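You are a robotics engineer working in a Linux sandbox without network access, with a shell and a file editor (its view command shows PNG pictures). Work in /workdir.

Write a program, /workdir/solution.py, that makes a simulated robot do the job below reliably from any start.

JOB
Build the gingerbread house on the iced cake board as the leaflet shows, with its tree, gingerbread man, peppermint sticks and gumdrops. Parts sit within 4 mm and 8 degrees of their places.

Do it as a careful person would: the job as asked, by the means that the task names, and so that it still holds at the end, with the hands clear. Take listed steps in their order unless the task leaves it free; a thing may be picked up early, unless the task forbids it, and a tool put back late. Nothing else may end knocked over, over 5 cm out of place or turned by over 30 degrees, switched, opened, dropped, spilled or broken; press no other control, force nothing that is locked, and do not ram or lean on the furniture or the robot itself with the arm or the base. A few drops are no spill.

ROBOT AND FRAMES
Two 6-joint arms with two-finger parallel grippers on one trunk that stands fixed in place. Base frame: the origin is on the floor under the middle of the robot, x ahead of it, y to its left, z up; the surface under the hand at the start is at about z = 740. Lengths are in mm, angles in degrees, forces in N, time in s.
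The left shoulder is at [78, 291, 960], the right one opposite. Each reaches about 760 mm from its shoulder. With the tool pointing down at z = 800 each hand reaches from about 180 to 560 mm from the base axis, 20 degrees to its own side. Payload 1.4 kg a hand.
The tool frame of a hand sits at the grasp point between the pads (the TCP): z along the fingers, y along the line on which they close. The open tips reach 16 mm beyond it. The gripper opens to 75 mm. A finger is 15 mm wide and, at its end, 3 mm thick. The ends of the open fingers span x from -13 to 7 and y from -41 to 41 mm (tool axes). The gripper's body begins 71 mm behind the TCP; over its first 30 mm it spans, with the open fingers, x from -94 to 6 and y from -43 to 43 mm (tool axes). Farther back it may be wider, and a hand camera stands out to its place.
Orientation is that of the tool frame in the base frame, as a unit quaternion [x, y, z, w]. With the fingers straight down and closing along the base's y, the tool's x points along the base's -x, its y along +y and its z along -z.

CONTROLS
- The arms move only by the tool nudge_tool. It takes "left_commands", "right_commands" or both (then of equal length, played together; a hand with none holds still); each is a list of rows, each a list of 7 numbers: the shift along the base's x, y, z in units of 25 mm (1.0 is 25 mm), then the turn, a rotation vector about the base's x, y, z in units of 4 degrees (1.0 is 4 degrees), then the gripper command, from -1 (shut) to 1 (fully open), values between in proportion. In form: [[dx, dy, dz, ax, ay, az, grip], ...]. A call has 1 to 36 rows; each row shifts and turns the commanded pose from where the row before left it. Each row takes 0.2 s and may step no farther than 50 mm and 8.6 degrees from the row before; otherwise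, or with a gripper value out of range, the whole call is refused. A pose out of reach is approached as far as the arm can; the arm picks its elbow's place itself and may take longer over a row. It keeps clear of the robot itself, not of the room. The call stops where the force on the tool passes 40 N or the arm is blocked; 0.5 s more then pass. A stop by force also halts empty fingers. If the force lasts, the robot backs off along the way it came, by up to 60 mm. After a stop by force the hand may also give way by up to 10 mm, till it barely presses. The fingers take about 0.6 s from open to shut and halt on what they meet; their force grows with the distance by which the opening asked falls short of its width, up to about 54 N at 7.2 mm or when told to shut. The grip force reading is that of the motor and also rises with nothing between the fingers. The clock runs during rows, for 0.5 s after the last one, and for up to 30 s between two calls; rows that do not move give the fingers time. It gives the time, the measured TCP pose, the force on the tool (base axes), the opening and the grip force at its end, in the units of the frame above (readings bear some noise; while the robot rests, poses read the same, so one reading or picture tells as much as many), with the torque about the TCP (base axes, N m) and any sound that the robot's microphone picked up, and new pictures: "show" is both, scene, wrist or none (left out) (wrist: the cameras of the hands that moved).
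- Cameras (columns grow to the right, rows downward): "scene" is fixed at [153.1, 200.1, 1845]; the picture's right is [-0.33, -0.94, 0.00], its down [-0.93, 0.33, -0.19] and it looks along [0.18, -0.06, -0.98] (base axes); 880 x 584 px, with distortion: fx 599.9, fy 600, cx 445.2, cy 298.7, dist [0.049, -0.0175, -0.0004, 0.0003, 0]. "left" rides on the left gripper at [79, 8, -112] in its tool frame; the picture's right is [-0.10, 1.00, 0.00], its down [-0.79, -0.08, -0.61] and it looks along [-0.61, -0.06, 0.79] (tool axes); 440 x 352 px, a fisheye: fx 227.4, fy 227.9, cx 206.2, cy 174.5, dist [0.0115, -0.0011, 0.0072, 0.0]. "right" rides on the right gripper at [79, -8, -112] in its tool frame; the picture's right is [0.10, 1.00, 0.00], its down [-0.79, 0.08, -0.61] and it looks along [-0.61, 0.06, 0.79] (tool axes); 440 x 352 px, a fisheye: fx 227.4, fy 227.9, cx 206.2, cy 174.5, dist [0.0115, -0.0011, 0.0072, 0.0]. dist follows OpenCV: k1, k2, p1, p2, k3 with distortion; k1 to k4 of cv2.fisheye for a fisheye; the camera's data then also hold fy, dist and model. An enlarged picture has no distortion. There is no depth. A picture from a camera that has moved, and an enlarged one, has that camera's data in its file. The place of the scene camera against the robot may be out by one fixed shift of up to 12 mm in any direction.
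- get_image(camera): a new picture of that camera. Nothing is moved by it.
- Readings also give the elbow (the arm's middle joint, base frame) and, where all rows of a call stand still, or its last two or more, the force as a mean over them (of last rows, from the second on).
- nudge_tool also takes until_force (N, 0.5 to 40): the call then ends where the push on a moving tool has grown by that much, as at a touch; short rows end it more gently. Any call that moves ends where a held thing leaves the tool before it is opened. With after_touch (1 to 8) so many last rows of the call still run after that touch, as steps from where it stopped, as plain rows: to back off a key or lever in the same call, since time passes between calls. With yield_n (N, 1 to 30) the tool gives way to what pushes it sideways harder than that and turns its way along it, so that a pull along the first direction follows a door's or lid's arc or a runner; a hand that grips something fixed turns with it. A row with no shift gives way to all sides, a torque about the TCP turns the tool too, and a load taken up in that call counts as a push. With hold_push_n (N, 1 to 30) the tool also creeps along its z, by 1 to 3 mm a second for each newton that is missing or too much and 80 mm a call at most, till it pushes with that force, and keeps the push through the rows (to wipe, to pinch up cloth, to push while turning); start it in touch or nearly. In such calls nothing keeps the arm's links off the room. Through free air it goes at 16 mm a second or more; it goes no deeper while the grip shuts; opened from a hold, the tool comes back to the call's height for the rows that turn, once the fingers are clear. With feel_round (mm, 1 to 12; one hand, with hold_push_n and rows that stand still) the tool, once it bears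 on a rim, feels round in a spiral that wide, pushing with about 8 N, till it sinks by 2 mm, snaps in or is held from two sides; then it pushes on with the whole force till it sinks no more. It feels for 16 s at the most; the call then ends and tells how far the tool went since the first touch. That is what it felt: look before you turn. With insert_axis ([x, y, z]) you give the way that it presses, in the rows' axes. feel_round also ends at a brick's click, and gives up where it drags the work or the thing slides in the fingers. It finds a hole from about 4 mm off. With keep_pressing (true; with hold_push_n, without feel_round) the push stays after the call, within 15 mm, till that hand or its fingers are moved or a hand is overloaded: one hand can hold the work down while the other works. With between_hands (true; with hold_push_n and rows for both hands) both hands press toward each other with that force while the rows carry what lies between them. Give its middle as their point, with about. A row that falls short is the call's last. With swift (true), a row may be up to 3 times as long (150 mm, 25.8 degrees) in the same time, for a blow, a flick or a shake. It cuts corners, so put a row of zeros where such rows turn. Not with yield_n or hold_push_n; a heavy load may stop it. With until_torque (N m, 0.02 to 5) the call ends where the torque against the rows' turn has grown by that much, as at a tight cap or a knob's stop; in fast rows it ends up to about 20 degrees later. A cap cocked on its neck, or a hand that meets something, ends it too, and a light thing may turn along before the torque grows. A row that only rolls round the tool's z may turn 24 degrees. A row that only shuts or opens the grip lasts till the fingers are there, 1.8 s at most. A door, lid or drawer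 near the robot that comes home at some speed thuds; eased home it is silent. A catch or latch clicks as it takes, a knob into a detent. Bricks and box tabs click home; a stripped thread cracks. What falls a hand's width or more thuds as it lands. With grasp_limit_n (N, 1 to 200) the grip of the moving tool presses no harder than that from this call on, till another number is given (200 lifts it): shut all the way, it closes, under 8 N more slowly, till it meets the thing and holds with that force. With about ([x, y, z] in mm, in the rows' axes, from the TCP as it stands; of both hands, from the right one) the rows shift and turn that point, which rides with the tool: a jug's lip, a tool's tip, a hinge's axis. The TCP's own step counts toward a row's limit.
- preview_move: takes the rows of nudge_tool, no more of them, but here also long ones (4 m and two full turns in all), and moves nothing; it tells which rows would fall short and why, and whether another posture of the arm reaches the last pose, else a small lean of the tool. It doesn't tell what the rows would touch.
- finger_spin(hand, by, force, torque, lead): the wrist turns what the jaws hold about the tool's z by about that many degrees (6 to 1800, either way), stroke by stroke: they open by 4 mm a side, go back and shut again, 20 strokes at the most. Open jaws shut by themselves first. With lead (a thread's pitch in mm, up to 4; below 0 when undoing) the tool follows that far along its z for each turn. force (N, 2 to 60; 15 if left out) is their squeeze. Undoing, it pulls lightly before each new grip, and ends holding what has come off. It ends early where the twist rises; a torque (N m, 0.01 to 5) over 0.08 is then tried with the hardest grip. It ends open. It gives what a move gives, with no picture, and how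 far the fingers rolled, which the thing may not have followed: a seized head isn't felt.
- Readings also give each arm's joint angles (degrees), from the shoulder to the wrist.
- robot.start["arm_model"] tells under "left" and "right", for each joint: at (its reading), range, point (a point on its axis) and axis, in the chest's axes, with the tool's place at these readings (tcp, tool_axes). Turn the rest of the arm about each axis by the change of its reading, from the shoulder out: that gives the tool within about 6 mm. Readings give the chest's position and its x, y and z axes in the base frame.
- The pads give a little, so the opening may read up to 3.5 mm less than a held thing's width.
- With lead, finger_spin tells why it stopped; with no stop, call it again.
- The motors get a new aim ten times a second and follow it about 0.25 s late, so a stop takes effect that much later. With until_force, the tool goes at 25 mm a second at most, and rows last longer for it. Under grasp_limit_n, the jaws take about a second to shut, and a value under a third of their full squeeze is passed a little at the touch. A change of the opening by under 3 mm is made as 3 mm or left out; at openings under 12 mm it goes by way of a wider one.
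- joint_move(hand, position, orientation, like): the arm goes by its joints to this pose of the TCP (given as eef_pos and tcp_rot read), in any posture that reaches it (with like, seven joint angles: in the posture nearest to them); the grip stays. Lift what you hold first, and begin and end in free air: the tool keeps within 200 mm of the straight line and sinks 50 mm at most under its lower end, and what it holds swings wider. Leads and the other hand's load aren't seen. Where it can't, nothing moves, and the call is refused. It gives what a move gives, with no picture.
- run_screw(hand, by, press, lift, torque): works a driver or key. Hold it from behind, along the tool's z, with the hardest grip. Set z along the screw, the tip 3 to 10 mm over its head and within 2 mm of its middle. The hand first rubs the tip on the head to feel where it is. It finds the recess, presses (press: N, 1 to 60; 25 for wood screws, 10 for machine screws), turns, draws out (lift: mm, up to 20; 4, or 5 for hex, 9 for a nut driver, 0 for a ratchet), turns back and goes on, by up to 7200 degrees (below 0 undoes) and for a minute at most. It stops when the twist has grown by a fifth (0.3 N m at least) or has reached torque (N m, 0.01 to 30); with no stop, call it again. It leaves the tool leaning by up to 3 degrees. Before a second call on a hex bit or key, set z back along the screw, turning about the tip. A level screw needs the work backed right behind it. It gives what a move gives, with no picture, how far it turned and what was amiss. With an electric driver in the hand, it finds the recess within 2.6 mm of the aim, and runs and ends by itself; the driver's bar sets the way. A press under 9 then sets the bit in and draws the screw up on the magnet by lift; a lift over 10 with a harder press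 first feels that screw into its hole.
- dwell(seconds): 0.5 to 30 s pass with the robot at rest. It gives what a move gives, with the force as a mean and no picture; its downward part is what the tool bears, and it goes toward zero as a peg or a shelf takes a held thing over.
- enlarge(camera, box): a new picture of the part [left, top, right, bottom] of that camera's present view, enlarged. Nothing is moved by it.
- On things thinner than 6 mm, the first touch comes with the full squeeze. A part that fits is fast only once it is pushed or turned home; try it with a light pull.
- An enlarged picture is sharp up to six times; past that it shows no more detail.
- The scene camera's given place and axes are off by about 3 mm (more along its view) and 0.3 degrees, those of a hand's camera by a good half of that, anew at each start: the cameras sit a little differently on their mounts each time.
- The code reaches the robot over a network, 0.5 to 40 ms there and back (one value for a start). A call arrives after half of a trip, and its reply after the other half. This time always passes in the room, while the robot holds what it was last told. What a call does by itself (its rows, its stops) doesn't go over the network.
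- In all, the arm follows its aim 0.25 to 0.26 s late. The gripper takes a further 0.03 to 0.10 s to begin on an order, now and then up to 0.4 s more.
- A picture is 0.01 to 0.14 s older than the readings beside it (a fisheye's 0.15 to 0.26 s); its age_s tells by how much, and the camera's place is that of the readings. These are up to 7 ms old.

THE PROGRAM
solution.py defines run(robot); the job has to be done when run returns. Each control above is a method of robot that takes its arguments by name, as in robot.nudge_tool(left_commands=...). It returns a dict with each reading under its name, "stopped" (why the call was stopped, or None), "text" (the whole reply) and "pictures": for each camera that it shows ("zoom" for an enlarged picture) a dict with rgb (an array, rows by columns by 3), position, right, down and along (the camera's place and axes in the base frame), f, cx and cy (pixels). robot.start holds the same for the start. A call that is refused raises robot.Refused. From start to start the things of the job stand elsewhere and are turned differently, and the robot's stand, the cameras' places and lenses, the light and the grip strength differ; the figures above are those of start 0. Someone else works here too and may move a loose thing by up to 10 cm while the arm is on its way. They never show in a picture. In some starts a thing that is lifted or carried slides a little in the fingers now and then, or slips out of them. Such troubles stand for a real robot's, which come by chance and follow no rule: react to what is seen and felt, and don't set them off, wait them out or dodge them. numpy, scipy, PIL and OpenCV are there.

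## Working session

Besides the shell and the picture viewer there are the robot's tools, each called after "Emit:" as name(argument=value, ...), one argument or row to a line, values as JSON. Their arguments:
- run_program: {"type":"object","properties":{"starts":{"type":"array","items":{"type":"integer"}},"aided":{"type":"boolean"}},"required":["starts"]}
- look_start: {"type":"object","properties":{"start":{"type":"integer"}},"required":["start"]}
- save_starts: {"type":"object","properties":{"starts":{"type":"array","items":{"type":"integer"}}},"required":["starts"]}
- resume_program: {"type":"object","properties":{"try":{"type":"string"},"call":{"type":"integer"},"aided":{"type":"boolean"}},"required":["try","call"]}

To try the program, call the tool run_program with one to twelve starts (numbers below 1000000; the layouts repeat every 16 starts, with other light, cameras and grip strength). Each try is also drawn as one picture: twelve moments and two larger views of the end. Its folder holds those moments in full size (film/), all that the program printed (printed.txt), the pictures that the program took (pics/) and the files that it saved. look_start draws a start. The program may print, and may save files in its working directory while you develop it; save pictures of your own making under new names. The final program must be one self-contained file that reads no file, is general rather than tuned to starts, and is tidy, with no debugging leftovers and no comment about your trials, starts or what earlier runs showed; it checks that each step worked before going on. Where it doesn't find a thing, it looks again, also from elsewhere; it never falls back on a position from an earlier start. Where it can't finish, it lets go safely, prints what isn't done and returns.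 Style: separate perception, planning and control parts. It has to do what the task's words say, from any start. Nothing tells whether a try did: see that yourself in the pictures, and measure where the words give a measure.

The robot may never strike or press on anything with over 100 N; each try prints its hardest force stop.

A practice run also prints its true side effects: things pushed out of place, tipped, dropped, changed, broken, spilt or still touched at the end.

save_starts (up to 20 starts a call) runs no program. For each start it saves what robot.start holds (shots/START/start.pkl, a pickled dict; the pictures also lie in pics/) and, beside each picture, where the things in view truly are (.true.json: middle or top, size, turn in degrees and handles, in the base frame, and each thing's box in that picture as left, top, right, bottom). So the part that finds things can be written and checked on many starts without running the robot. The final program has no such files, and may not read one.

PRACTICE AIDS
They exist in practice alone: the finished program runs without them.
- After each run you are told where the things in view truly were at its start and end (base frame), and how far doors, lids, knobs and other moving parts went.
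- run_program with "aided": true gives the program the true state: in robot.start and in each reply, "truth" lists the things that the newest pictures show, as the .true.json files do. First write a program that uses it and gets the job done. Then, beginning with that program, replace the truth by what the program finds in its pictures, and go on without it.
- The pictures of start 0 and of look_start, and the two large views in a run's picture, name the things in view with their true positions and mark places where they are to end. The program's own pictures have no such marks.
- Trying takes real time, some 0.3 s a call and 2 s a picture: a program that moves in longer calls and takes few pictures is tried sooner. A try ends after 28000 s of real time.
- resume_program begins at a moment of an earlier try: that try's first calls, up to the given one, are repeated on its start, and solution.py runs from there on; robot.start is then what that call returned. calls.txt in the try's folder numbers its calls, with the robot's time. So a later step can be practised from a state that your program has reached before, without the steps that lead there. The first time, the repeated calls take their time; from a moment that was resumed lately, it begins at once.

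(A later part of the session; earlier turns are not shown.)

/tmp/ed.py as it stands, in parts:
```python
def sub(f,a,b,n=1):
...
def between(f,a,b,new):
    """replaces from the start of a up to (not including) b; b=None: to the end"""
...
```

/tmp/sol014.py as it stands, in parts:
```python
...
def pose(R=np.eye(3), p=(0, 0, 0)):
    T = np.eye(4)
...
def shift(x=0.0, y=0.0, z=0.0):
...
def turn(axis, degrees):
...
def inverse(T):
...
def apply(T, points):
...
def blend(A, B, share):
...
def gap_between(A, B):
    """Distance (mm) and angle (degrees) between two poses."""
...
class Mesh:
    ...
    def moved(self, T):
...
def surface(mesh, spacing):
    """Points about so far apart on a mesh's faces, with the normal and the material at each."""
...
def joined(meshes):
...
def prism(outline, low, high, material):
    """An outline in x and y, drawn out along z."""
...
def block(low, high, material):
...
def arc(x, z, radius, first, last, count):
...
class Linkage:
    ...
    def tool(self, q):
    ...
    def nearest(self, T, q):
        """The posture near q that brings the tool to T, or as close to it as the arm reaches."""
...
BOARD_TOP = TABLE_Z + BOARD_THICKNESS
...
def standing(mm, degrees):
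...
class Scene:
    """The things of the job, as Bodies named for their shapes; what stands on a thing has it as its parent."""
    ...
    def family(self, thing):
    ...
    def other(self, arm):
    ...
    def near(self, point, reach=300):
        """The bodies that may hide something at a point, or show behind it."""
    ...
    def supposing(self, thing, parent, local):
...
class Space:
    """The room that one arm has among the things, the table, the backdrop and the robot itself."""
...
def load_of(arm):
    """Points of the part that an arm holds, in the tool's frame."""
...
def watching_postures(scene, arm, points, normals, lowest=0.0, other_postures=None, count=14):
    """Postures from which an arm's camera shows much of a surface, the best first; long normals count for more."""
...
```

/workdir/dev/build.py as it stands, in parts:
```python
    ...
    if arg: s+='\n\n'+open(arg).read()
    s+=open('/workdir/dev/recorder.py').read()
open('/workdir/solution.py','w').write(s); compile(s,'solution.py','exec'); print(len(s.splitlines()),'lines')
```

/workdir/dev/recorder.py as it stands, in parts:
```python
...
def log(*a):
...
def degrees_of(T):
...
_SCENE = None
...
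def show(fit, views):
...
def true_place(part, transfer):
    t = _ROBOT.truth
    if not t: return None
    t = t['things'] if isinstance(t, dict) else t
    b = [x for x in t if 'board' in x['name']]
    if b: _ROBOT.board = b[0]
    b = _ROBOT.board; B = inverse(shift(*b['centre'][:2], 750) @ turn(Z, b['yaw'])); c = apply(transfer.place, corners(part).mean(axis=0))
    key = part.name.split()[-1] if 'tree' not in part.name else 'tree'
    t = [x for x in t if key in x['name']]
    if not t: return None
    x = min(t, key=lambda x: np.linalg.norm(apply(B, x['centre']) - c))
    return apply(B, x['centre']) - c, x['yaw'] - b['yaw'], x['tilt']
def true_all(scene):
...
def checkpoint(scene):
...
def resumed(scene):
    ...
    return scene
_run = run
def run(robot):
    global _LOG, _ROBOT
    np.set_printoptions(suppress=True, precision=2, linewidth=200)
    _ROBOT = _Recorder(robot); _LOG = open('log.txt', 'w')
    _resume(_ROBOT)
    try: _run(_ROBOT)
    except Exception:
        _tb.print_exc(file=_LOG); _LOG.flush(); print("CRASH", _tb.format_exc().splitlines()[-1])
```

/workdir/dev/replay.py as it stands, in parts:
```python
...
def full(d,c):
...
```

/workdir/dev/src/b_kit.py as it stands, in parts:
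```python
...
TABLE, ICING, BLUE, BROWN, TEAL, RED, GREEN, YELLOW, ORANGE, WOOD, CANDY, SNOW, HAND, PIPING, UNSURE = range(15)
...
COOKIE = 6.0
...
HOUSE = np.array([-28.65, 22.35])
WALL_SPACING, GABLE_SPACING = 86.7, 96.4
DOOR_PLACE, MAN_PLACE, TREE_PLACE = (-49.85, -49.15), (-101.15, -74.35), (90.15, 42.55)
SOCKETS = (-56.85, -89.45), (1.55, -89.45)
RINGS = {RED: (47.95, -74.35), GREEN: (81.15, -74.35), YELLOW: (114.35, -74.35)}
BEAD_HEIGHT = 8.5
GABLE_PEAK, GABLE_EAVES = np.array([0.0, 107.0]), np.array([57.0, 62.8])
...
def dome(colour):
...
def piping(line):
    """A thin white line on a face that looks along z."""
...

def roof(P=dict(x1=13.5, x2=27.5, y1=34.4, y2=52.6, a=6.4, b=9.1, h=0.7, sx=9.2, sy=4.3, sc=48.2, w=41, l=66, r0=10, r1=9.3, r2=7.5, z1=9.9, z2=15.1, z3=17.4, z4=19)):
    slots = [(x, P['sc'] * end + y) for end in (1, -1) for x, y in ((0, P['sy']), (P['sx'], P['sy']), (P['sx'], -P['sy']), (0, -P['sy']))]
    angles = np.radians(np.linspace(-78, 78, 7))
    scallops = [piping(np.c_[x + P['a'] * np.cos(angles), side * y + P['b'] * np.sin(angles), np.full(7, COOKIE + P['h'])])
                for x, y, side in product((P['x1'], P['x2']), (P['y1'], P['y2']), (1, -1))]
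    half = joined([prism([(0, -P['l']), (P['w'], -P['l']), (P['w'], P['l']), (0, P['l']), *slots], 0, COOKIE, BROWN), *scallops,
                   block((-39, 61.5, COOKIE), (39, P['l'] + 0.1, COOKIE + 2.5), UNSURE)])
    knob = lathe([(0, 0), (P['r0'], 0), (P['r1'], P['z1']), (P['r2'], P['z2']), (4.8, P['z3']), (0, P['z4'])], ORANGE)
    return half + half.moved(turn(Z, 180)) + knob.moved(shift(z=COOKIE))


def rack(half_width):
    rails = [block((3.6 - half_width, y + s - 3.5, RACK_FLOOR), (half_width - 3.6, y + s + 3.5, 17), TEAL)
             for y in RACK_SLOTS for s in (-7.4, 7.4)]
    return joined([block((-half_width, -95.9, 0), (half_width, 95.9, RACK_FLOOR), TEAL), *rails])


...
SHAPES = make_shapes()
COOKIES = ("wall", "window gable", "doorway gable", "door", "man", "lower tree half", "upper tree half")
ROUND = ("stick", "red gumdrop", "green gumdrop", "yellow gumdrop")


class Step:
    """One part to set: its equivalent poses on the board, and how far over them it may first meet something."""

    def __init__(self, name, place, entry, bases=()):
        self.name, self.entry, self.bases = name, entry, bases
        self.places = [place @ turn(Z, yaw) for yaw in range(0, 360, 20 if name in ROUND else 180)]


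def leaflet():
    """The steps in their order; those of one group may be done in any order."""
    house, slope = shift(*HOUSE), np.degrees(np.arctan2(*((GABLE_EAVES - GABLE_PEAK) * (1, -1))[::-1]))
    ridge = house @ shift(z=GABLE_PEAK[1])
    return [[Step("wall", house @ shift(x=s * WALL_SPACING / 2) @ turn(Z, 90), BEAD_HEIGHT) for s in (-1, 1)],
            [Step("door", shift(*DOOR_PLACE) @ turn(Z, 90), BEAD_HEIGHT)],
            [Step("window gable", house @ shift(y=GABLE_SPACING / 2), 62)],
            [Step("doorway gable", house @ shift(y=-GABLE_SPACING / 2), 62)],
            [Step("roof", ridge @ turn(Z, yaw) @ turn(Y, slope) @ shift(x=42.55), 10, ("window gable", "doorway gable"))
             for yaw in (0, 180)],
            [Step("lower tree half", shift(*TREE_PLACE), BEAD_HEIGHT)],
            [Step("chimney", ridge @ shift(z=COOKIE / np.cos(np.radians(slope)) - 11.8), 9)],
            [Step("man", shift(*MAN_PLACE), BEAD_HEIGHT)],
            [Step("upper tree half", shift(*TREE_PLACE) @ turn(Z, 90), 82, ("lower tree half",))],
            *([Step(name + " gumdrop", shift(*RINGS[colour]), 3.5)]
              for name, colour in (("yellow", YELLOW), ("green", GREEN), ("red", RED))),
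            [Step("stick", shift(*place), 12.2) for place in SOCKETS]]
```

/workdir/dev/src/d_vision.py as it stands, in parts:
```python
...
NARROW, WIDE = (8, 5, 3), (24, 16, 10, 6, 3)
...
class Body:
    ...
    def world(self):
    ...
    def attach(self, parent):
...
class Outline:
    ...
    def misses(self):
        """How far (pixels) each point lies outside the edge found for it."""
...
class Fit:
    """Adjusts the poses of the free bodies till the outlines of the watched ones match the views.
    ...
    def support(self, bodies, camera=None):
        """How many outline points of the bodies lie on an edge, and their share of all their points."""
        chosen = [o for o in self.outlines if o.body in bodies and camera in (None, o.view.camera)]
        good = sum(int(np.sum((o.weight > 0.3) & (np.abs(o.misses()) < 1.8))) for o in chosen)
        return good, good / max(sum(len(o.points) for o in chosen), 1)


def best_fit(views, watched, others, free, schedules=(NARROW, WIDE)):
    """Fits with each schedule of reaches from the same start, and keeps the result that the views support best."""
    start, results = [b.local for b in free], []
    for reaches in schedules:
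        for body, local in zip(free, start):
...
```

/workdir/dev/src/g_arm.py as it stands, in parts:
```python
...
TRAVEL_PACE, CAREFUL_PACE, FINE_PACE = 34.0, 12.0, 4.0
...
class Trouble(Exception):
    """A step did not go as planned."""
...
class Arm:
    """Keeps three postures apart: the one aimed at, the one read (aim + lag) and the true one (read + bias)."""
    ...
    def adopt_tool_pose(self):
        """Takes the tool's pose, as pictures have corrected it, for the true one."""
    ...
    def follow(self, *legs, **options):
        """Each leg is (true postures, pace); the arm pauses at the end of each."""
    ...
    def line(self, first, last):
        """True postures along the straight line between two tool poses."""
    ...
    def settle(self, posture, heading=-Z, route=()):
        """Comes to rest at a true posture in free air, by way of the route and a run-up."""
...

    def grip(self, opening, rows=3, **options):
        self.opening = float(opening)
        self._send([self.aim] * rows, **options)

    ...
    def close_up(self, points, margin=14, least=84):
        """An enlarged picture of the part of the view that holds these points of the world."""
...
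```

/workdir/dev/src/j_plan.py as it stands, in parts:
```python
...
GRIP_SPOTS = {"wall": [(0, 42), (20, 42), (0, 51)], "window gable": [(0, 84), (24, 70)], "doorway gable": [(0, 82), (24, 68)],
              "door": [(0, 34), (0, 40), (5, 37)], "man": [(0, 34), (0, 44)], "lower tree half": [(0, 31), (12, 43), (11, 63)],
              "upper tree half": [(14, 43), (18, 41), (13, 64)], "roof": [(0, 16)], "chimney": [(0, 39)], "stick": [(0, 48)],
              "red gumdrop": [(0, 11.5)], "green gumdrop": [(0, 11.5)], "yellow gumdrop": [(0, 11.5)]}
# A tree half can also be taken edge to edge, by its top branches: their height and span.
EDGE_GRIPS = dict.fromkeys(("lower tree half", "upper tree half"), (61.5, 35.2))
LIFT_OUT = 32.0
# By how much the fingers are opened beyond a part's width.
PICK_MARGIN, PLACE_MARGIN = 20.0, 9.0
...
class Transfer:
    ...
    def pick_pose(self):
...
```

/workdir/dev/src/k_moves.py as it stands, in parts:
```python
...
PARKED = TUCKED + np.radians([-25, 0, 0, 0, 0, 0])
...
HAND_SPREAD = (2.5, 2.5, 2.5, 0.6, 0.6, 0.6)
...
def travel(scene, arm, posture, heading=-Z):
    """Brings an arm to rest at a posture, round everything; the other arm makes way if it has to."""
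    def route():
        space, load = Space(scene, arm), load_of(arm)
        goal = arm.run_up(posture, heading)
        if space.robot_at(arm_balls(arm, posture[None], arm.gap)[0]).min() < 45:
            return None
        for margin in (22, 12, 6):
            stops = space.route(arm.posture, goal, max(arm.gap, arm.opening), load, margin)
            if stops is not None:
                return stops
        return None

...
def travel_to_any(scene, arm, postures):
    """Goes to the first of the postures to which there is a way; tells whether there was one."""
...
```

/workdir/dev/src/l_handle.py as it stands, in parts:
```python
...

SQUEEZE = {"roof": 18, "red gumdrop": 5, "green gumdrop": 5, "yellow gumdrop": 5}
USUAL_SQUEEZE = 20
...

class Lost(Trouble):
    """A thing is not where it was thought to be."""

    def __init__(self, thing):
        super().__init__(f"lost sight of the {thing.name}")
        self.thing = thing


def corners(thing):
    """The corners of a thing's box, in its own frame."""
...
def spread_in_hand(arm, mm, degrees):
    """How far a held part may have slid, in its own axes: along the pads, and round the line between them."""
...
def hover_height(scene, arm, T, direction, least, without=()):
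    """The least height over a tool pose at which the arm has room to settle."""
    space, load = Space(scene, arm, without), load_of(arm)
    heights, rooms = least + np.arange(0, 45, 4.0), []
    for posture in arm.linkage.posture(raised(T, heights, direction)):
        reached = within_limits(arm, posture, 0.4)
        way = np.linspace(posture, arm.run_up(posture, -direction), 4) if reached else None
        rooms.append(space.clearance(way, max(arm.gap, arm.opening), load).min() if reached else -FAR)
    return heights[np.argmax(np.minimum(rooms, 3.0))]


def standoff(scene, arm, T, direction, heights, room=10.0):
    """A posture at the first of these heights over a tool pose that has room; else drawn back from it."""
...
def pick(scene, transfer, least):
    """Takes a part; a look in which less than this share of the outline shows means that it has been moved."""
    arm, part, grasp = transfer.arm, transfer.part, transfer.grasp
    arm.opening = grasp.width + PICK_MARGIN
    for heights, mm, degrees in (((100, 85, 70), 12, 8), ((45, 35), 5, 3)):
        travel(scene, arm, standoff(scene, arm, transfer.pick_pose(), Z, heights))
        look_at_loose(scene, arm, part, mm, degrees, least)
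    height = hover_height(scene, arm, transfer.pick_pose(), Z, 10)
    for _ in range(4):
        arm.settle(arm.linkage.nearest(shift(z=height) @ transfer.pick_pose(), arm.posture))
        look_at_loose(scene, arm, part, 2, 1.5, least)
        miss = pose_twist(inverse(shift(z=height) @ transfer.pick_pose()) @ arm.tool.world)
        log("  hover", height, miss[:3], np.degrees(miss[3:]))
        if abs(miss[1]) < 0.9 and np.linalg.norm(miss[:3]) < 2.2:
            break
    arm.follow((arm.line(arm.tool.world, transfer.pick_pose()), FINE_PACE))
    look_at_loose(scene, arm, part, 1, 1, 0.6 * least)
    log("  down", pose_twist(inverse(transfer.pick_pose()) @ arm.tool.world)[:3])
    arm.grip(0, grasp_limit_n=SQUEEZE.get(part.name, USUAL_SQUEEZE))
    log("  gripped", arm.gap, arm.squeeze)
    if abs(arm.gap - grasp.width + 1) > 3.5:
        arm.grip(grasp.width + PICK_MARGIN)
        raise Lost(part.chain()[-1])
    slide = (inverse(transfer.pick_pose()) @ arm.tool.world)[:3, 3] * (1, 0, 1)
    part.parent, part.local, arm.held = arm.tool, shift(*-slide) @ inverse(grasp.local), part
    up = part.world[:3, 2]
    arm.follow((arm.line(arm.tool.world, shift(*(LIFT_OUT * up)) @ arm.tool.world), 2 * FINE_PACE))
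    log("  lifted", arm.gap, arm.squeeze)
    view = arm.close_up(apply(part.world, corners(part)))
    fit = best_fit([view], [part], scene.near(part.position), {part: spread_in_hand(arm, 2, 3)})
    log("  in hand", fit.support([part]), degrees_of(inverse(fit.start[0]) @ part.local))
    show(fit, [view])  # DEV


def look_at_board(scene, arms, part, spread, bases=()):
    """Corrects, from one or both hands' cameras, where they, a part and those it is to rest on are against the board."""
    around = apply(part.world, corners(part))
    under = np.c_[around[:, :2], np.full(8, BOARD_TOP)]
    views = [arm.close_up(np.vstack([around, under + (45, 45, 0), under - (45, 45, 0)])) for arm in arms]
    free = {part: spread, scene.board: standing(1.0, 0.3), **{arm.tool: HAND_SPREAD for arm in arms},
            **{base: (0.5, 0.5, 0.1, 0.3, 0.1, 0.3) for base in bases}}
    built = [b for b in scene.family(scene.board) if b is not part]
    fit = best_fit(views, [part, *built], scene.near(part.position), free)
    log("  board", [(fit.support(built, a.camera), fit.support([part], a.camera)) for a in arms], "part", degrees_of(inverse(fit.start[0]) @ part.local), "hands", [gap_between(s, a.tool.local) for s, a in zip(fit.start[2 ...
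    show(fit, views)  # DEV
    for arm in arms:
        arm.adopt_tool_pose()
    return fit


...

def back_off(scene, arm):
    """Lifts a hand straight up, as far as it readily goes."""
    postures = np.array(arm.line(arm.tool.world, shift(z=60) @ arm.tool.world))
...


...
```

```bash
cd /workdir/dev; cat > /tmp/e.py <<'EOF'
from ed import *
between('b_kit.py','def roof(P=','def rack(','''def roof():
    slots = [(x, 48.2 * end + y) for end in (1, -1) for x, y in ((0, 4.3), (9.2, 4.3), (9.2, -4.3), (0, -4.3))]
    scallops = [piping(np.c_[np.array(arc(0, 0, 1, -78, 78, 7)) * (6.4, 9.1) + (x, y), np.full(7, COOKIE + 0.7)])
                for x, y in product((13.5, 27.5), (-52.6, -34.4, 34.4, 52.6))]
    half = joined([prism([(0, -66), (41, -66), (41, 66), (0, 66), *slots], 0, COOKIE, BROWN), *scallops,
                   block((-39, 61.5, COOKIE), (39, 66.1, COOKIE + 2.5), UNSURE)])
    return half + half.moved(turn(Z, 180)) + dome(ORANGE).moved(shift(z=COOKIE))


''')
between('b_kit.py','class Step:',None,'''class Step:
    """One part to set: its equivalent poses on the board, and the heights over them that matter on the way down.

    At the height entry it may first meet something; by each of the stages it has passed a place where it can catch.
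    """

    def __init__(self, name, place, entry=BEAD_HEIGHT, stages=(), bases=()):
        self.name, self.entry, self.stages, self.bases = name, entry, stages, bases
        self.places = [place @ turn(Z, yaw) for yaw in range(0, 360, 20 if name in ROUND else 180)]


def leaflet():
    """The steps in their order; those of one group may be done in any order."""
    house, slope = shift(*HOUSE), np.degrees(np.arctan2(*((GABLE_EAVES - GABLE_PEAK) * (1, -1))[::-1]))
    ridge, gables = house @ shift(z=GABLE_PEAK[1]), ("window gable", "doorway gable")
    return [[Step("wall", house @ shift(x=s * WALL_SPACING / 2) @ turn(Z, 90)) for s in (-1, 1)],
            [Step("door", shift(*DOOR_PLACE) @ turn(Z, 90))],
            *([Step(name, house @ shift(y=s * GABLE_SPACING / 2), 62, (55, 34, 23))] for name, s in zip(gables, (1, -1))),
            [Step("roof", ridge @ turn(Z, yaw) @ turn(Y, slope) @ shift(x=42.55), 10, (6,), gables) for yaw in (0, 180)],
            [Step("lower tree half", shift(*TREE_PLACE))],
            [Step("chimney", ridge @ shift(z=COOKIE / np.cos(np.radians(slope)) - 11.8), 9)],
            [Step("man", shift(*MAN_PLACE))],
            [Step("upper tree half", shift(*TREE_PLACE) @ turn(Z, 90), 82, (75, 46, 34), ("lower tree half",))],
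            *([Step(name + " gumdrop", shift(*RINGS[colour]), 3.5)]
              for name, colour in (("yellow", YELLOW), ("green", GREEN), ("red", RED))),
            [Step("stick", shift(*place), 12.2, (6,)) for place in SOCKETS]]
''')
sub('j_plan.py','''              "door": [(0, 34), (0, 40), (5, 37)], "man"''','''              "door": [], "man"''')
between('j_plan.py','# A tree half can also','LIFT_OUT =','''# Grips from edge to edge: their height and span. The thin door breaks if it is taken by its faces.
EDGE_GRIPS = {"door": (29, 29.8), "lower tree half": (61.5, 35.2), "upper tree half": (61.5, 35.2)}
''')
sub('k_moves.py','for margin in (22, 12, 6):','for margin in (22, 12, 6, 0):')
sub('k_moves.py','''"yellow gumdrop")



''','''"yellow gumdrop")

''')
between('l_handle.py','SQUEEZE = {','class Lost','''SQUEEZE = {"door": 5, "red gumdrop": 5, "green gumdrop": 5, "yellow gumdrop": 5}
USUAL_SQUEEZE = 16
PRESS, SEATED, ALIGNED = 2.0, 1.8, 0.7
PINCHES = np.linspace(0.905, 0.985, 5)


''')
sub('l_handle.py','''    space, load = Space(scene, arm, without), load_of(arm)
    heights''','''    space, load = Space(scene, arm, without, other_postures=[]), load_of(arm)
    heights''')
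sub('l_handle.py','''    for _ in range(4):
        arm.settle(arm.linkage.nearest(shift(z=height) @ transfer.pick_pose(), arm.posture))
''','''    for tries in range(5):
        arm.close_in(shift(z=height) @ transfer.pick_pose(), -Z, tries)
''')
sub('g_arm.py','''    def grip(self''','''    def close_in(self, T, heading, tries):
        """Comes to rest at a true tool pose; from the third try on, half of the last miss is put down to chance."""
        self.settle(self.linkage.nearest(blend(T, self.tool.world, 0.5 if tries > 1 else 0), self.posture), heading)

    def grip(self''')
sub('l_handle.py','''    up = part.world[:3, 2]
    arm.follow(''','''    if part.name == "roof":
        pinch(part, PINCHES.mean())
    up = part.world[:3, 2]
    arm.follow(''')
between('l_handle.py','def look_at_board','def back_off','''def pinch(part, share):
    """A roof's soft knob gives in the grip, and the whole roof then looks narrower along the line between the fingers."""
    closing = part.local[1, :3]
    part.mesh = SHAPES[part.name].moved(pose(np.eye(3) - (1 - share) * np.outer(closing, closing)))


def measure_pinch(part, views, watched, others, free):
    start, scores = [b.local for b in free], []
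    for share in PINCHES:
        pinch(part, share)
        scores.append(Fit(views, watched, others, free, (16, *NARROW)).closeness(part))
        for body, local in zip(free, start):
            body.local = local
    weights = np.maximum(np.array(scores) - 0.75 * max(scores), 0) + 1e-9
    log("  pinch", np.array(scores) * 100, np.average(PINCHES, weights=weights) * 100)
    pinch(part, np.average(PINCHES, weights=weights))


def look_at_board(scene, arms, part, spread, bases=(), pinched=False):
    """Corrects, from one or both hands' cameras, where they, a part and those it is to rest on are against the board."""
    around = apply(part.world, corners(part))
    under = np.c_[around[:, :2], np.full(8, BOARD_TOP)]
    views = [arm.close_up(np.vstack([around, under + (45, 45, 0), under - (45, 45, 0)])) for arm in arms]
    free = {part: spread, scene.board: standing(1.0, 0.3), **{arm.tool: HAND_SPREAD for arm in arms},
            **{base: (0.5, 0.5, 0.1, 0.3, 0.1, 0.3) for base in bases}}
    built = [b for b in scene.family(scene.board) if b is not part]
    if pinched:
        measure_pinch(part, views, [part, *built], scene.near(part.position), free)
    fit = best_fit(views, [part, *built], scene.near(part.position), free)
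    log("  board", [(fit.support(built, a.camera), fit.support([part], a.camera)) for a in arms], "part", degrees_of(inverse(fit.start[0]) @ part.local), "hands", [gap_between(s, a.tool.local) for s, a in zip(fit.start[2:], arms)])
    show(fit, views)  # DEV
    for arm in arms:
        arm.adopt_tool_pose()
    return fit


class Setting:
    """Brings a held part over its place, with the other hand watching, and lowers it into its seat."""

    def __init__(self, scene, transfer):
        self.scene, self.transfer, self.arm, self.part = scene, transfer, transfer.arm, transfer.part
        self.eyes, self.entry = [self.arm], transfer.step.entry
        self.bases = [b for b in scene.family(scene.board) if b.name in transfer.step.bases]
        self.aside = np.zeros(2)
        self.up = self.seat()[:3, 2]

    def seat(self):
        return self.scene.board.world @ shift(*self.aside) @ self.transfer.place

    def follow_bases(self):
        """Shifts the seat by as much as the parts that are to carry this one are off their places."""
        tops = [apply(b.local, (0, 0, 80)) - apply(self.scene.places[b], (0, 0, 80)) for b in self.bases]
        self.aside = np.mean(tops or [np.zeros(3)], axis=0)[:2]
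        log("  bases", tops) if tops else 0

    def tool_at(self, height):
        return self.seat() @ shift(z=height) @ inverse(self.part.local)

    def miss(self):
        """How far the part's lower corners are from their seat, in the seat's axes."""
        low = corners(self.part)[::2] if self.part.name not in ROUND else np.zeros((1, 3))
        return apply(inverse(self.seat()) @ self.part.world, low) - low

    def look(self, mm, degrees, pinched=False):
        if self.arm.gap < self.transfer.grasp.width - 4.5:
            raise Trouble(f"the {self.part.name} has slipped out")
        return look_at_board(self.scene, self.eyes, self.part, spread_in_hand(self.arm, mm, degrees), self.bases, pinched)

    def approach(self):
        scene, arm, watcher = self.scene, self.arm, self.scene.other(self.arm)
        travel(scene, arm, standoff(scene, arm, self.tool_at(0), self.up, self.entry + np.array([30, 22, 14])), -self.up)
        ends = [arm.posture, arm.linkage.nearest(self.tool_at(0), arm.posture)]
        points, normals, _ = surface(self.part.mesh, 12.0)
        with scene.supposing(self.part, None, self.seat() @ shift(z=self.entry)):
            T = self.part.world
            postures = watching_postures(scene, watcher, apply(T, points), normals @ T[:3, :3].T, other_postures=ends)
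        self.eyes = [arm, watcher] if travel_to_any(scene, watcher, postures) else [arm]
        self.look(4, 4, self.part.name == "roof")

    def align(self):
        arm = self.arm
        height = hover_height(self.scene, arm, self.tool_at(0), self.up, self.entry + 3.5)
        for tries in range(8):
            arm.close_in(self.tool_at(height), -self.up, tries)
            self.look(1, 1)
            self.follow_bases()
            log("  hover", height, degrees_of(inverse(self.seat()) @ self.part.world), np.abs(self.miss()[:, :2]).max(axis=0), "TRUE", true_place(self.part, self.transfer))
            if np.all(np.abs(self.miss()[:, :2]) < np.array([1.5, 1]) * (ALIGNED + 0.1 * tries)):
                break
        return height

    def sink(self, depth):
        """Aims the part at a height over its seat; gives the heights that its lower corners have come to."""
        arm = self.arm
        arm.follow((arm.line(arm.tool.world, self.tool_at(depth)), FINE_PACE))
        self.look(1, 1.5)
        log("  down", depth, degrees_of(inverse(self.seat()) @ self.part.world), "lag", (arm.linkage.tool(arm.read - arm.lag) - arm.aim)[:3, 3], "TRUE", true_place(self.part, self.transfer))
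        return self.miss()[:, 2]

    def lower(self):
        """Goes down in stages, so that a part that catches is pressed only lightly; tells whether it is seated."""
        for depth in self.transfer.step.stages:
            if self.sink(depth).max() > depth + (3 if depth < 10 else 4.5):
                return False
        left = self.sink(-PRESS).mean()
        if SEATED < left < 4.5:
            left = self.sink(-2 * PRESS - left).mean()
        return left < 1.5 * SEATED

    def release(self):
        scene, arm, part = self.scene, self.arm, self.part
        arm.grip(self.transfer.grasp.width + PLACE_MARGIN)
        part.attach(scene.board)
        arm.held, part.mesh, scene.places[part] = None, SHAPES[part.name], self.transfer.place
        arm.follow((arm.line(arm.tool.world, shift(*(40 * self.up)) @ arm.tool.world), 2 * FINE_PACE))
        look_at_board(scene, self.eyes, part, (2, 2, 2, 3, 3, 3))
        log("  SET", part.name, degrees_of(inverse(self.transfer.place) @ part.local), "TRUE", true_place(part, self.transfer))

    def carry_out(self):
        self.approach()
        for _ in range(7):
            height = self.align()
            if self.lower():
                return self.release()
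            log("  JAM")
            lifted = shift(*((height + 2 - self.miss()[:, 2].min()) * self.up)) @ self.arm.tool.world
            self.arm.follow((self.arm.line(self.arm.tool.world, lifted), 2 * FINE_PACE))
            self.look(2, 3)
        raise Trouble(f"the {self.part.name} does not go into its place")


''')
between('l_handle.py','def run(robot)',None,'''def run(robot):
    scene = Scene([Arm(robot, hand) for hand in ("left", "right")])
    survey(scene)
    for steps in leaflet():
        while steps:
            steps.remove(build(scene, steps))
    for arm in scene.arms:
        travel(scene, arm, PARKED)
    log("DONE", true_all(scene))
''')
sub('d_vision.py','''        return good, good / max(sum(len(o.points) for o in chosen), 1)
''','''        return good, good / max(sum(len(o.points) for o in chosen), 1)

    def closeness(self, body):
        """From 0 to 1: how closely a body's outline follows the edges."""
        merits = [o.weight / (1 + o.misses() ** 2) for o in self.outlines if o.body is body]
        return float(np.mean(np.concatenate(merits))) if merits else 0.0
''')
s=open('recorder.py').read()
s=s.replace("_run = run\n",'''_survey, _leaflet, _build = survey, leaflet, build
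def survey(scene):
    if not resumed(scene): _survey(scene)
def leaflet():
    return [[s for s in g if not any(b.name == s.name and any(np.allclose(place, p) for p in s.places) for b, place in _SCENE.places.items())] for g in _leaflet()]
def build(scene, steps):
    checkpoint(scene); return _build(scene, steps)
_run = run
''')
s=s.replace("    return apply(B, x['centre']) - c, x['yaw'] - b['yaw'], x['tilt']","    return transfer.place[:3, :3].T @ (apply(B, x['centre']) - c), int((x['yaw'] - b['yaw'] + 45) % 90 - 45), x['tilt']")
open('recorder.py','w').write(s)
EOF
./py /tmp/e.py && ./py build.py
```

```text
1969 lines
```

Emit:
run_program(
  starts=[32,33,34,35,36,41,42,45],
  aided=true,
)

```text
start 32: the program ran to its end; ended at 506 s after 327 calls; force stops 0; side effects: ginger gable1 is still touched; picture: runs/019_start32/film.png
truly, at the start (base frame, mm): iced cake board middle [421.0, 13.0, 752.0], turned 173.0 degrees; gingerbread wall middle [360.0, 250.0, 779.0], turned -95.0 degrees; doorway gable middle [463.0, 241.0, 801.0], turned -95.0 degrees; tree half middle [487.0, 419.0, 789.0], turned -97.0 degrees; gingerbread roof middle [351.0, -426.0, 752.0], turned -160.0 degrees; gingerbread wall middle [411.0, 246.0, 779.0], turned -95.0 degrees; window gable middle [515.0, 237.0, 801.0], turned -95.0 degrees; tree half middle [539.0, 412.0, 789.0], turned -97.0 degrees; gingerbread roof middle [395.0, -206.0, 752.0], turned 1.0 degrees; gingerbread door cookie middle [384.0, 432.0, 773.0], turned -97.0 degrees; gingerbread man middle [436.0, 426.0, 778.0], turned -97.0 degrees; gingerbread chimney middle [479.0, -453.0, 763.0], turned -34.0 degrees; peppermint stick middle [478.0, -202.0, 775.0], turned -91.0 degrees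; peppermint stick middle [478.0, -242.0, 775.0], turned -91.0 degrees; red gumdrop middle [288.0, -185.0, 750.0], turned -28.0 degrees; green gumdrop middle [467.0, -304.0, 750.0], turned -119.0 degrees
truly, at the end (base frame, mm): iced cake board middle [421.0, 13.0, 752.0], turned 173.0 degrees; gingerbread wall middle [414.0, -9.0, 780.0], turned -97.0 degrees; doorway gable middle [463.0, 241.0, 801.0], turned -95.0 degrees; tree half middle [488.0, 419.0, 789.0], turned -97.0 degrees; gingerbread roof middle [351.0, -426.0, 752.0], turned -160.0 degrees; gingerbread wall middle [516.0, -20.0, 758.0], turned -97.0 degrees; window gable middle [448.0, -63.0, 870.0], turned -4.0 degrees; tree half middle [540.0, 412.0, 789.0], turned -97.0 degrees; gingerbread roof middle [395.0, -206.0, 752.0], turned 1.0 degrees; gingerbread door cookie middle [475.0, 55.0, 775.0], turned -96.0 degrees; gingerbread man middle [437.0, 425.0, 778.0], turned -97.0 degrees; gingerbread chimney middle [479.0, -453.0, 763.0], turned -34.0 degrees; peppermint stick middle [478.0, -202.0, 775.0], turned -91.0 degrees; peppermint stick middle [478.0, -242.0, 775.0], turned -91.0 degrees; red gumdrop middle [288.0, -185.0, 750.0], turned -28.0 degrees; green gumdrop middle [467.0, -304.0, 750.0], turned -119.0 degrees
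CRASH <run_path>.Trouble: the window gable does not go into its place

start 33: the program ran to its end; ended at 636 s after 386 calls; force stops 0; side effects: none; picture: runs/019_start33/film.png
truly, at the start (base frame, mm): iced cake board middle [377.0, 40.0, 752.0], turned -180.0 degrees; gingerbread wall middle [242.0, 285.0, 779.0], turned -100.0 degrees; doorway gable middle [345.0, 267.0, 801.0], turned -100.0 degrees; tree half middle [346.0, 465.0, 789.0], turned -98.0 degrees; gingerbread roof middle [294.0, -177.0, 752.0], turned -2.0 degrees; gingerbread wall middle [294.0, 276.0, 779.0], turned -100.0 degrees; window gable middle [396.0, 258.0, 801.0], turned -100.0 degrees; tree half middle [398.0, 458.0, 789.0], turned -98.0 degrees; gingerbread roof middle [415.0, -214.0, 752.0], turned -8.0 degrees; gingerbread door cookie middle [243.0, 479.0, 773.0], turned -98.0 degrees; gingerbread man middle [295.0, 472.0, 778.0], turned -98.0 degrees; gingerbread chimney middle [509.0, -389.0, 763.0], turned -37.0 degrees; peppermint stick middle [516.0, -195.0, 775.0], turned -92.0 degrees; peppermint stick middle [515.0, -235.0, 775.0], turned -92.0 degrees; red gumdrop middle [506.0, -110.0, 750.0], turned 9.0 degrees; green gumdrop middle [360.0, -387.0, 750.0], turned -98.0 degrees
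truly, at the end (base frame, mm): iced cake board middle [380.0, 41.0, 752.0], turned -179.0 degrees; gingerbread wall middle [367.0, 18.0, 781.0], turned 91.0 degrees; doorway gable middle [410.0, 67.0, 803.0], turned -179.0 degrees; tree half middle [347.0, 465.0, 789.0], turned -98.0 degrees; gingerbread roof middle [368.0, 21.0, 839.0], turned 1.0 degrees; gingerbread wall middle [452.0, 20.0, 781.0], turned 91.0 degrees; window gable middle [411.0, -28.0, 803.0], turned -179.0 degrees; tree half middle [399.0, 458.0, 789.0], turned -98.0 degrees; gingerbread roof middle [415.0, -214.0, 752.0], turned -8.0 degrees; gingerbread door cookie middle [429.0, 90.0, 775.0], turned -88.0 degrees; gingerbread man middle [296.0, 472.0, 778.0], turned -98.0 degrees; gingerbread chimney middle [509.0, -389.0, 763.0], turned -37.0 degrees; peppermint stick middle [516.0, -195.0, 775.0], turned -92.0 degrees; peppermint stick middle [515.0, -235.0, 775.0], turned -92.0 degrees; red gumdrop middle [506.0, -110.0, 750.0], turned 9.0 degrees; green gumdrop middle [360.0, -387.0, 750.0], turned -98.0 degrees
CRASH <run_path>.Trouble: the roof cannot be taken

start 34: the program ran to its end; ended at 1026 s after 668 calls; force stops 0; side effects: ginger chimney broken; ginger chimney is still touched; picture: runs/019_start34/film.png
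truly, at the start (base frame, mm): iced cake board middle [460.0, 23.0, 752.0], turned 4.0 degrees; gingerbread wall middle [389.0, 242.0, 779.0], turned -92.0 degrees; doorway gable middle [492.0, 238.0, 801.0], turned -92.0 degrees; tree half middle [513.0, 378.0, 789.0], turned -97.0 degrees; gingerbread roof middle [377.0, -241.0, 752.0], turned -19.0 degrees; gingerbread wall middle [441.0, 240.0, 779.0], turned -92.0 degrees; window gable middle [544.0, 236.0, 801.0], turned -92.0 degrees; tree half middle [564.0, 372.0, 789.0], turned -97.0 degrees; gingerbread roof middle [496.0, -276.0, 752.0], turned -1.0 degrees; gingerbread door cookie middle [409.0, 390.0, 773.0], turned -97.0 degrees; gingerbread man middle [461.0, 384.0, 778.0], turned -97.0 degrees; gingerbread chimney middle [432.0, -455.0, 763.0], turned -170.0 degrees; peppermint stick middle [603.0, -210.0, 775.0], turned -122.0 degrees; peppermint stick middle [582.0, -245.0, 775.0], turned -122.0 degrees; red gumdrop middle [583.0, -318.0, 750.0], turned -6.0 degrees; green gumdrop middle [449.0, -126.0, 750.0], turned 146.0 degrees
truly, at the end (base frame, mm): iced cake board middle [461.0, 23.0, 752.0], turned 4.0 degrees; gingerbread wall middle [390.0, 39.0, 781.0], turned -86.0 degrees; doorway gable middle [438.0, -6.0, 803.0], turned 4.0 degrees; tree half middle [548.0, 70.0, 791.0], turned -176.0 degrees; gingerbread roof middle [476.0, 43.0, 839.0], turned 4.0 degrees; gingerbread wall middle [475.0, 46.0, 781.0], turned -86.0 degrees; window gable middle [431.0, 89.0, 803.0], turned 4.0 degrees; tree half middle [565.0, 372.0, 789.0], turned -96.0 degrees; gingerbread roof middle [392.0, 37.0, 839.0], turned 4.0 degrees; gingerbread door cookie middle [415.0, -29.0, 775.0], turned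 -86.0 degrees; gingerbread man middle [462.0, 384.0, 778.0], turned -96.0 degrees; gingerbread chimney middle [448.0, -566.0, 764.0], turned -169.0 degrees; peppermint stick middle [603.0, -210.0, 775.0], turned -122.0 degrees; peppermint stick middle [582.0, -245.0, 775.0], turned -122.0 degrees; red gumdrop middle [583.0, -318.0, 750.0], turned -6.0 degrees; green gumdrop middle [449.0, -126.0, 750.0], turned 146.0 degrees
CRASH <run_path>.Interrupted: out of reach

start 35: the program ran to its end; ended at 563 s after 344 calls; force stops 0; side effects: ginger roof0 is still touched; picture: runs/019_start35/film.png
truly, at the start (base frame, mm): iced cake board middle [440.0, 10.0, 752.0], turned 19.0 degrees; gingerbread wall middle [350.0, 251.0, 779.0], turned -92.0 degrees; doorway gable middle [454.0, 247.0, 801.0], turned -92.0 degrees; tree half middle [511.0, 416.0, 789.0], turned -88.0 degrees; gingerbread roof middle [310.0, -223.0, 752.0], turned -5.0 degrees; gingerbread wall middle [402.0, 249.0, 779.0], turned -92.0 degrees; window gable middle [506.0, 245.0, 801.0], turned -92.0 degrees; tree half middle [563.0, 417.0, 789.0], turned -88.0 degrees; gingerbread roof middle [450.0, -230.0, 752.0], turned 12.0 degrees; gingerbread door cookie middle [407.0, 413.0, 773.0], turned -88.0 degrees; gingerbread man middle [459.0, 414.0, 778.0], turned -88.0 degrees; gingerbread chimney middle [367.0, -375.0, 763.0], turned 1.0 degrees; peppermint stick middle [573.0, -220.0, 775.0], turned -78.0 degrees; peppermint stick middle [582.0, -259.0, 775.0], turned -78.0 degrees; red gumdrop middle [455.0, -343.0, 750.0], turned 17.0 degrees; green gumdrop middle [474.0, -429.0, 750.0], turned -95.0 degrees
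truly, at the end (base frame, mm): iced cake board middle [440.0, 10.0, 752.0], turned 19.0 degrees; gingerbread wall middle [448.0, 37.0, 781.0], turned -71.0 degrees; doorway gable middle [423.0, -22.0, 803.0], turned 19.0 degrees; tree half middle [511.0, 416.0, 789.0], turned -88.0 degrees; gingerbread roof middle [457.0, 35.0, 854.0], turned 19.0 degrees; gingerbread wall middle [366.0, 9.0, 781.0], turned -72.0 degrees; window gable middle [393.0, 69.0, 803.0], turned 19.0 degrees; tree half middle [563.0, 417.0, 789.0], turned -88.0 degrees; gingerbread roof middle [450.0, -230.0, 752.0], turned 12.0 degrees; gingerbread door cookie middle [409.0, -53.0, 775.0], turned -71.0 degrees; gingerbread man middle [459.0, 414.0, 778.0], turned -88.0 degrees; gingerbread chimney middle [367.0, -375.0, 763.0], turned 1.0 degrees; peppermint stick middle [573.0, -220.0, 775.0], turned -78.0 degrees; peppermint stick middle [582.0, -259.0, 775.0], turned -78.0 degrees; red gumdrop middle [455.0, -343.0, 750.0], turned 17.0 degrees; green gumdrop middle [474.0, -429.0, 750.0], turned -95.0 degrees
CRASH <run_path>.Trouble: the roof does not go into its place

start 36: the program ran to its end; ended at 606 s after 302 calls; force stops 0; side effects: ginger roof0 is still touched; picture: runs/019_start36/film.png
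truly, at the start (base frame, mm): iced cake board middle [311.0, 23.0, 752.0], turned -1.0 degrees; gingerbread wall middle [186.0, 248.0, 779.0], turned -89.0 degrees; doorway gable middle [290.0, 249.0, 801.0], turned -89.0 degrees; tree half middle [400.0, 388.0, 789.0], turned -93.0 degrees; gingerbread roof middle [213.0, -225.0, 752.0], turned -7.0 degrees; gingerbread wall middle [238.0, 248.0, 779.0], turned -89.0 degrees; window gable middle [342.0, 250.0, 801.0], turned -89.0 degrees; tree half middle [452.0, 386.0, 789.0], turned -93.0 degrees; gingerbread roof middle [302.0, -438.0, 752.0], turned -22.0 degrees; gingerbread door cookie middle [296.0, 394.0, 773.0], turned -93.0 degrees; gingerbread man middle [348.0, 391.0, 778.0], turned -93.0 degrees; gingerbread chimney middle [410.0, -316.0, 763.0], turned -163.0 degrees; peppermint stick middle [414.0, -139.0, 775.0], turned -124.0 degrees; peppermint stick middle [392.0, -173.0, 775.0], turned -124.0 degrees; red gumdrop middle [404.0, -257.0, 750.0], turned 30.0 degrees; green gumdrop middle [333.0, -306.0, 750.0], turned 132.0 degrees
truly, at the end (base frame, mm): iced cake board middle [311.0, 23.0, 752.0], turned -1.0 degrees; gingerbread wall middle [326.0, 45.0, 781.0], turned 88.0 degrees; doorway gable middle [281.0, -1.0, 803.0], turned -1.0 degrees; tree half middle [401.0, 388.0, 789.0], turned -93.0 degrees; gingerbread roof middle [213.0, 47.0, 870.0], turned -3.0 degrees; gingerbread wall middle [241.0, 47.0, 781.0], turned -92.0 degrees; window gable middle [284.0, 95.0, 803.0], turned -1.0 degrees; tree half middle [453.0, 386.0, 789.0], turned -93.0 degrees; gingerbread roof middle [325.0, 48.0, 839.0], turned -2.0 degrees; gingerbread door cookie middle [260.0, -25.0, 775.0],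 turned -91.0 degrees; gingerbread man middle [349.0, 391.0, 778.0], turned -93.0 degrees; gingerbread chimney middle [410.0, -316.0, 763.0], turned -163.0 degrees; peppermint stick middle [414.0, -139.0, 775.0], turned -124.0 degrees; peppermint stick middle [392.0, -173.0, 775.0], turned -124.0 degrees; red gumdrop middle [404.0, -257.0, 750.0], turned 30.0 degrees; green gumdrop middle [333.0, -306.0, 750.0], turned 132.0 degrees
CRASH <run_path>.Interrupted: out of reach

start 41: the program ran to its end; ended at 534 s after 340 calls; force stops 0; side effects: ginger gable0 is still touched; picture: runs/019_start41/film.png
truly, at the start (base frame, mm): iced cake board middle [415.0, -12.0, 752.0], turned -3.0 degrees; gingerbread wall middle [314.0, 256.0, 779.0], turned -90.0 degrees; doorway gable middle [418.0, 255.0, 801.0], turned -90.0 degrees; tree half middle [411.0, 423.0, 789.0], turned -96.0 degrees; gingerbread roof middle [310.0, -224.0, 752.0], turned -8.0 degrees; gingerbread wall middle [366.0, 255.0, 779.0], turned -90.0 degrees; window gable middle [470.0, 255.0, 801.0], turned -90.0 degrees; tree half middle [463.0, 418.0, 789.0], turned -96.0 degrees; gingerbread roof middle [424.0, -212.0, 752.0], turned 3.0 degrees; gingerbread door cookie middle [308.0, 433.0, 773.0], turned -96.0 degrees; gingerbread man middle [360.0, 428.0, 778.0], turned -96.0 degrees; gingerbread chimney middle [517.0, -424.0, 763.0], turned -160.0 degrees; peppermint stick middle [580.0, -261.0, 775.0], turned -85.0 degrees; peppermint stick middle [583.0, -301.0, 775.0], turned -85.0 degrees; red gumdrop middle [464.0, -402.0, 750.0], turned -82.0 degrees; green gumdrop middle [503.0, -224.0, 750.0], turned 8.0 degrees
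truly, at the end (base frame, mm): iced cake board middle [415.0, -12.0, 752.0], turned -3.0 degrees; gingerbread wall middle [431.0, 10.0, 781.0], turned -92.0 degrees; doorway gable middle [387.0, -40.0, 871.0], turned -2.0 degrees; tree half middle [413.0, 423.0, 789.0], turned -96.0 degrees; gingerbread roof middle [310.0, -224.0, 752.0], turned -8.0 degrees; gingerbread wall middle [345.0, 13.0, 781.0], turned -92.0 degrees; window gable middle [391.0, 59.0, 803.0], turned -2.0 degrees; tree half middle [465.0, 418.0, 789.0], turned -96.0 degrees; gingerbread roof middle [424.0, -212.0, 752.0], turned 3.0 degrees; gingerbread door cookie middle [363.0, -58.0, 775.0], turned -93.0 degrees; gingerbread man middle [361.0, 428.0, 778.0], turned -95.0 degrees; gingerbread chimney middle [517.0, -424.0, 763.0], turned -160.0 degrees; peppermint stick middle [580.0, -261.0, 775.0], turned -85.0 degrees; peppermint stick middle [583.0, -301.0, 775.0], turned -85.0 degrees; red gumdrop middle [464.0, -402.0, 750.0], turned -82.0 degrees; green gumdrop middle [503.0, -224.0, 750.0], turned 8.0 degrees
CRASH <run_path>.Trouble: the doorway gable does not go into its place

start 42: the program ran to its end; ended at 361 s after 178 calls; force stops 0; side effects: ginger gable1 is still touched; picture: runs/019_start42/film.png
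truly, at the start (base frame, mm): iced cake board middle [420.0, 118.0, 752.0], turned 89.0 degrees; gingerbread wall middle [245.0, 344.0, 779.0], turned -88.0 degrees; doorway gable middle [349.0, 348.0, 801.0], turned -88.0 degrees; tree half middle [396.0, 506.0, 789.0], turned -123.0 degrees; gingerbread roof middle [283.0, -249.0, 752.0], turned 176.0 degrees; gingerbread wall middle [297.0, 346.0, 779.0], turned -88.0 degrees; window gable middle [401.0, 350.0, 801.0], turned -88.0 degrees; tree half middle [439.0, 477.0, 789.0], turned -123.0 degrees; gingerbread roof middle [398.0, -147.0, 752.0], turned 4.0 degrees; gingerbread door cookie middle [308.0, 563.0, 773.0], turned -123.0 degrees; gingerbread man middle [352.0, 534.0, 778.0], turned -123.0 degrees; gingerbread chimney middle [493.0, -321.0, 763.0], turned 81.0 degrees; peppermint stick middle [510.0, -75.0, 775.0], turned -92.0 degrees; peppermint stick middle [509.0, -115.0, 775.0], turned -92.0 degrees; red gumdrop middle [273.0, -113.0, 750.0], turned -62.0 degrees; green gumdrop middle [243.0, 69.0, 750.0], turned -86.0 degrees
truly, at the end (base frame, mm): iced cake board middle [420.0, 118.0, 752.0], turned 89.0 degrees; gingerbread wall middle [396.0, 48.0, 781.0], turned 179.0 degrees; doorway gable middle [349.0, 348.0, 801.0], turned -88.0 degrees; tree half middle [396.0, 506.0, 789.0], turned -123.0 degrees; gingerbread roof middle [283.0, -249.0, 752.0], turned 176.0 degrees; gingerbread wall middle [398.0, 134.0, 781.0], turned 179.0 degrees; window gable middle [349.0, 91.0, 894.0], turned 89.0 degrees; tree half middle [439.0, 477.0, 789.0], turned -123.0 degrees; gingerbread roof middle [398.0, -147.0, 752.0], turned 4.0 degrees; gingerbread door cookie middle [467.0, 67.0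, 775.0], turned 179.0 degrees; gingerbread man middle [352.0, 534.0, 778.0], turned -123.0 degrees; gingerbread chimney middle [493.0, -321.0, 763.0], turned 81.0 degrees; peppermint stick middle [510.0, -75.0, 775.0], turned -92.0 degrees; peppermint stick middle [509.0, -115.0, 775.0], turned -92.0 degrees; red gumdrop middle [273.0, -113.0, 750.0], turned -62.0 degrees; green gumdrop middle [243.0, 69.0, 750.0], turned -86.0 degrees
CRASH <run_path>.Interrupted: out of reach

start 45: the program ran to its end; ended at 613 s after 401 calls; force stops 0; side effects: ginger gable0 is still touched; picture: runs/019_start45/film.png
truly, at the start (base frame, mm): iced cake board middle [425.0, 20.0, 752.0], turned 8.0 degrees; gingerbread wall middle [343.0, 247.0, 779.0], turned -94.0 degrees; doorway gable middle [447.0, 240.0, 801.0], turned -94.0 degrees; tree half middle [424.0, 438.0, 789.0], turned -61.0 degrees; gingerbread roof middle [340.0, -295.0, 752.0], turned -177.0 degrees; gingerbread wall middle [395.0, 243.0, 779.0], turned -94.0 degrees; window gable middle [499.0, 236.0, 801.0], turned -94.0 degrees; tree half middle [470.0, 463.0, 789.0], turned -61.0 degrees; gingerbread roof middle [465.0, -230.0, 752.0], turned 18.0 degrees; gingerbread door cookie middle [333.0, 388.0, 773.0], turned -61.0 degrees; gingerbread man middle [379.0, 413.0, 778.0], turned -61.0 degrees; gingerbread chimney middle [376.0, -408.0, 763.0], turned -13.0 degrees; peppermint stick middle [563.0, -243.0, 775.0], turned -92.0 degrees; peppermint stick middle [561.0, -283.0, 775.0], turned -92.0 degrees; red gumdrop middle [507.0, -347.0, 750.0], turned -174.0 degrees; green gumdrop middle [559.0, -185.0, 750.0], turned 89.0 degrees
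truly, at the end (base frame, mm): iced cake board middle [425.0, 20.0, 752.0], turned 8.0 degrees; gingerbread wall middle [469.0, 47.0, 762.0], turned -81.0 degrees; doorway gable middle [403.0, -9.0, 874.0], turned 12.0 degrees; tree half middle [425.0, 438.0, 789.0], turned -61.0 degrees; gingerbread roof middle [340.0, -295.0, 752.0], turned -177.0 degrees; gingerbread wall middle [389.0, 30.0, 761.0], turned -80.0 degrees; window gable middle [489.0, 78.0, 802.0], turned 107.0 degrees; tree half middle [471.0, 463.0, 789.0], turned -61.0 degrees; gingerbread roof middle [465.0, -230.0, 752.0], turned 18.0 degrees; gingerbread door cookie middle [410.0, -36.0, 759.0], turned -83.0 degrees; gingerbread man middle [379.0, 413.0, 778.0], turned -61.0 degrees; gingerbread chimney middle [376.0, -408.0, 763.0], turned -13.0 degrees; peppermint stick middle [563.0, -243.0, 775.0], turned -92.0 degrees; peppermint stick middle [561.0, -283.0, 775.0], turned -92.0 degrees; red gumdrop middle [507.0, -347.0, 750.0], turned -174.0 degrees; green gumdrop middle [559.0, -185.0, 750.0], turned 89.0 degrees
CRASH <run_path>.Trouble: the doorway gable does not go into its place
```

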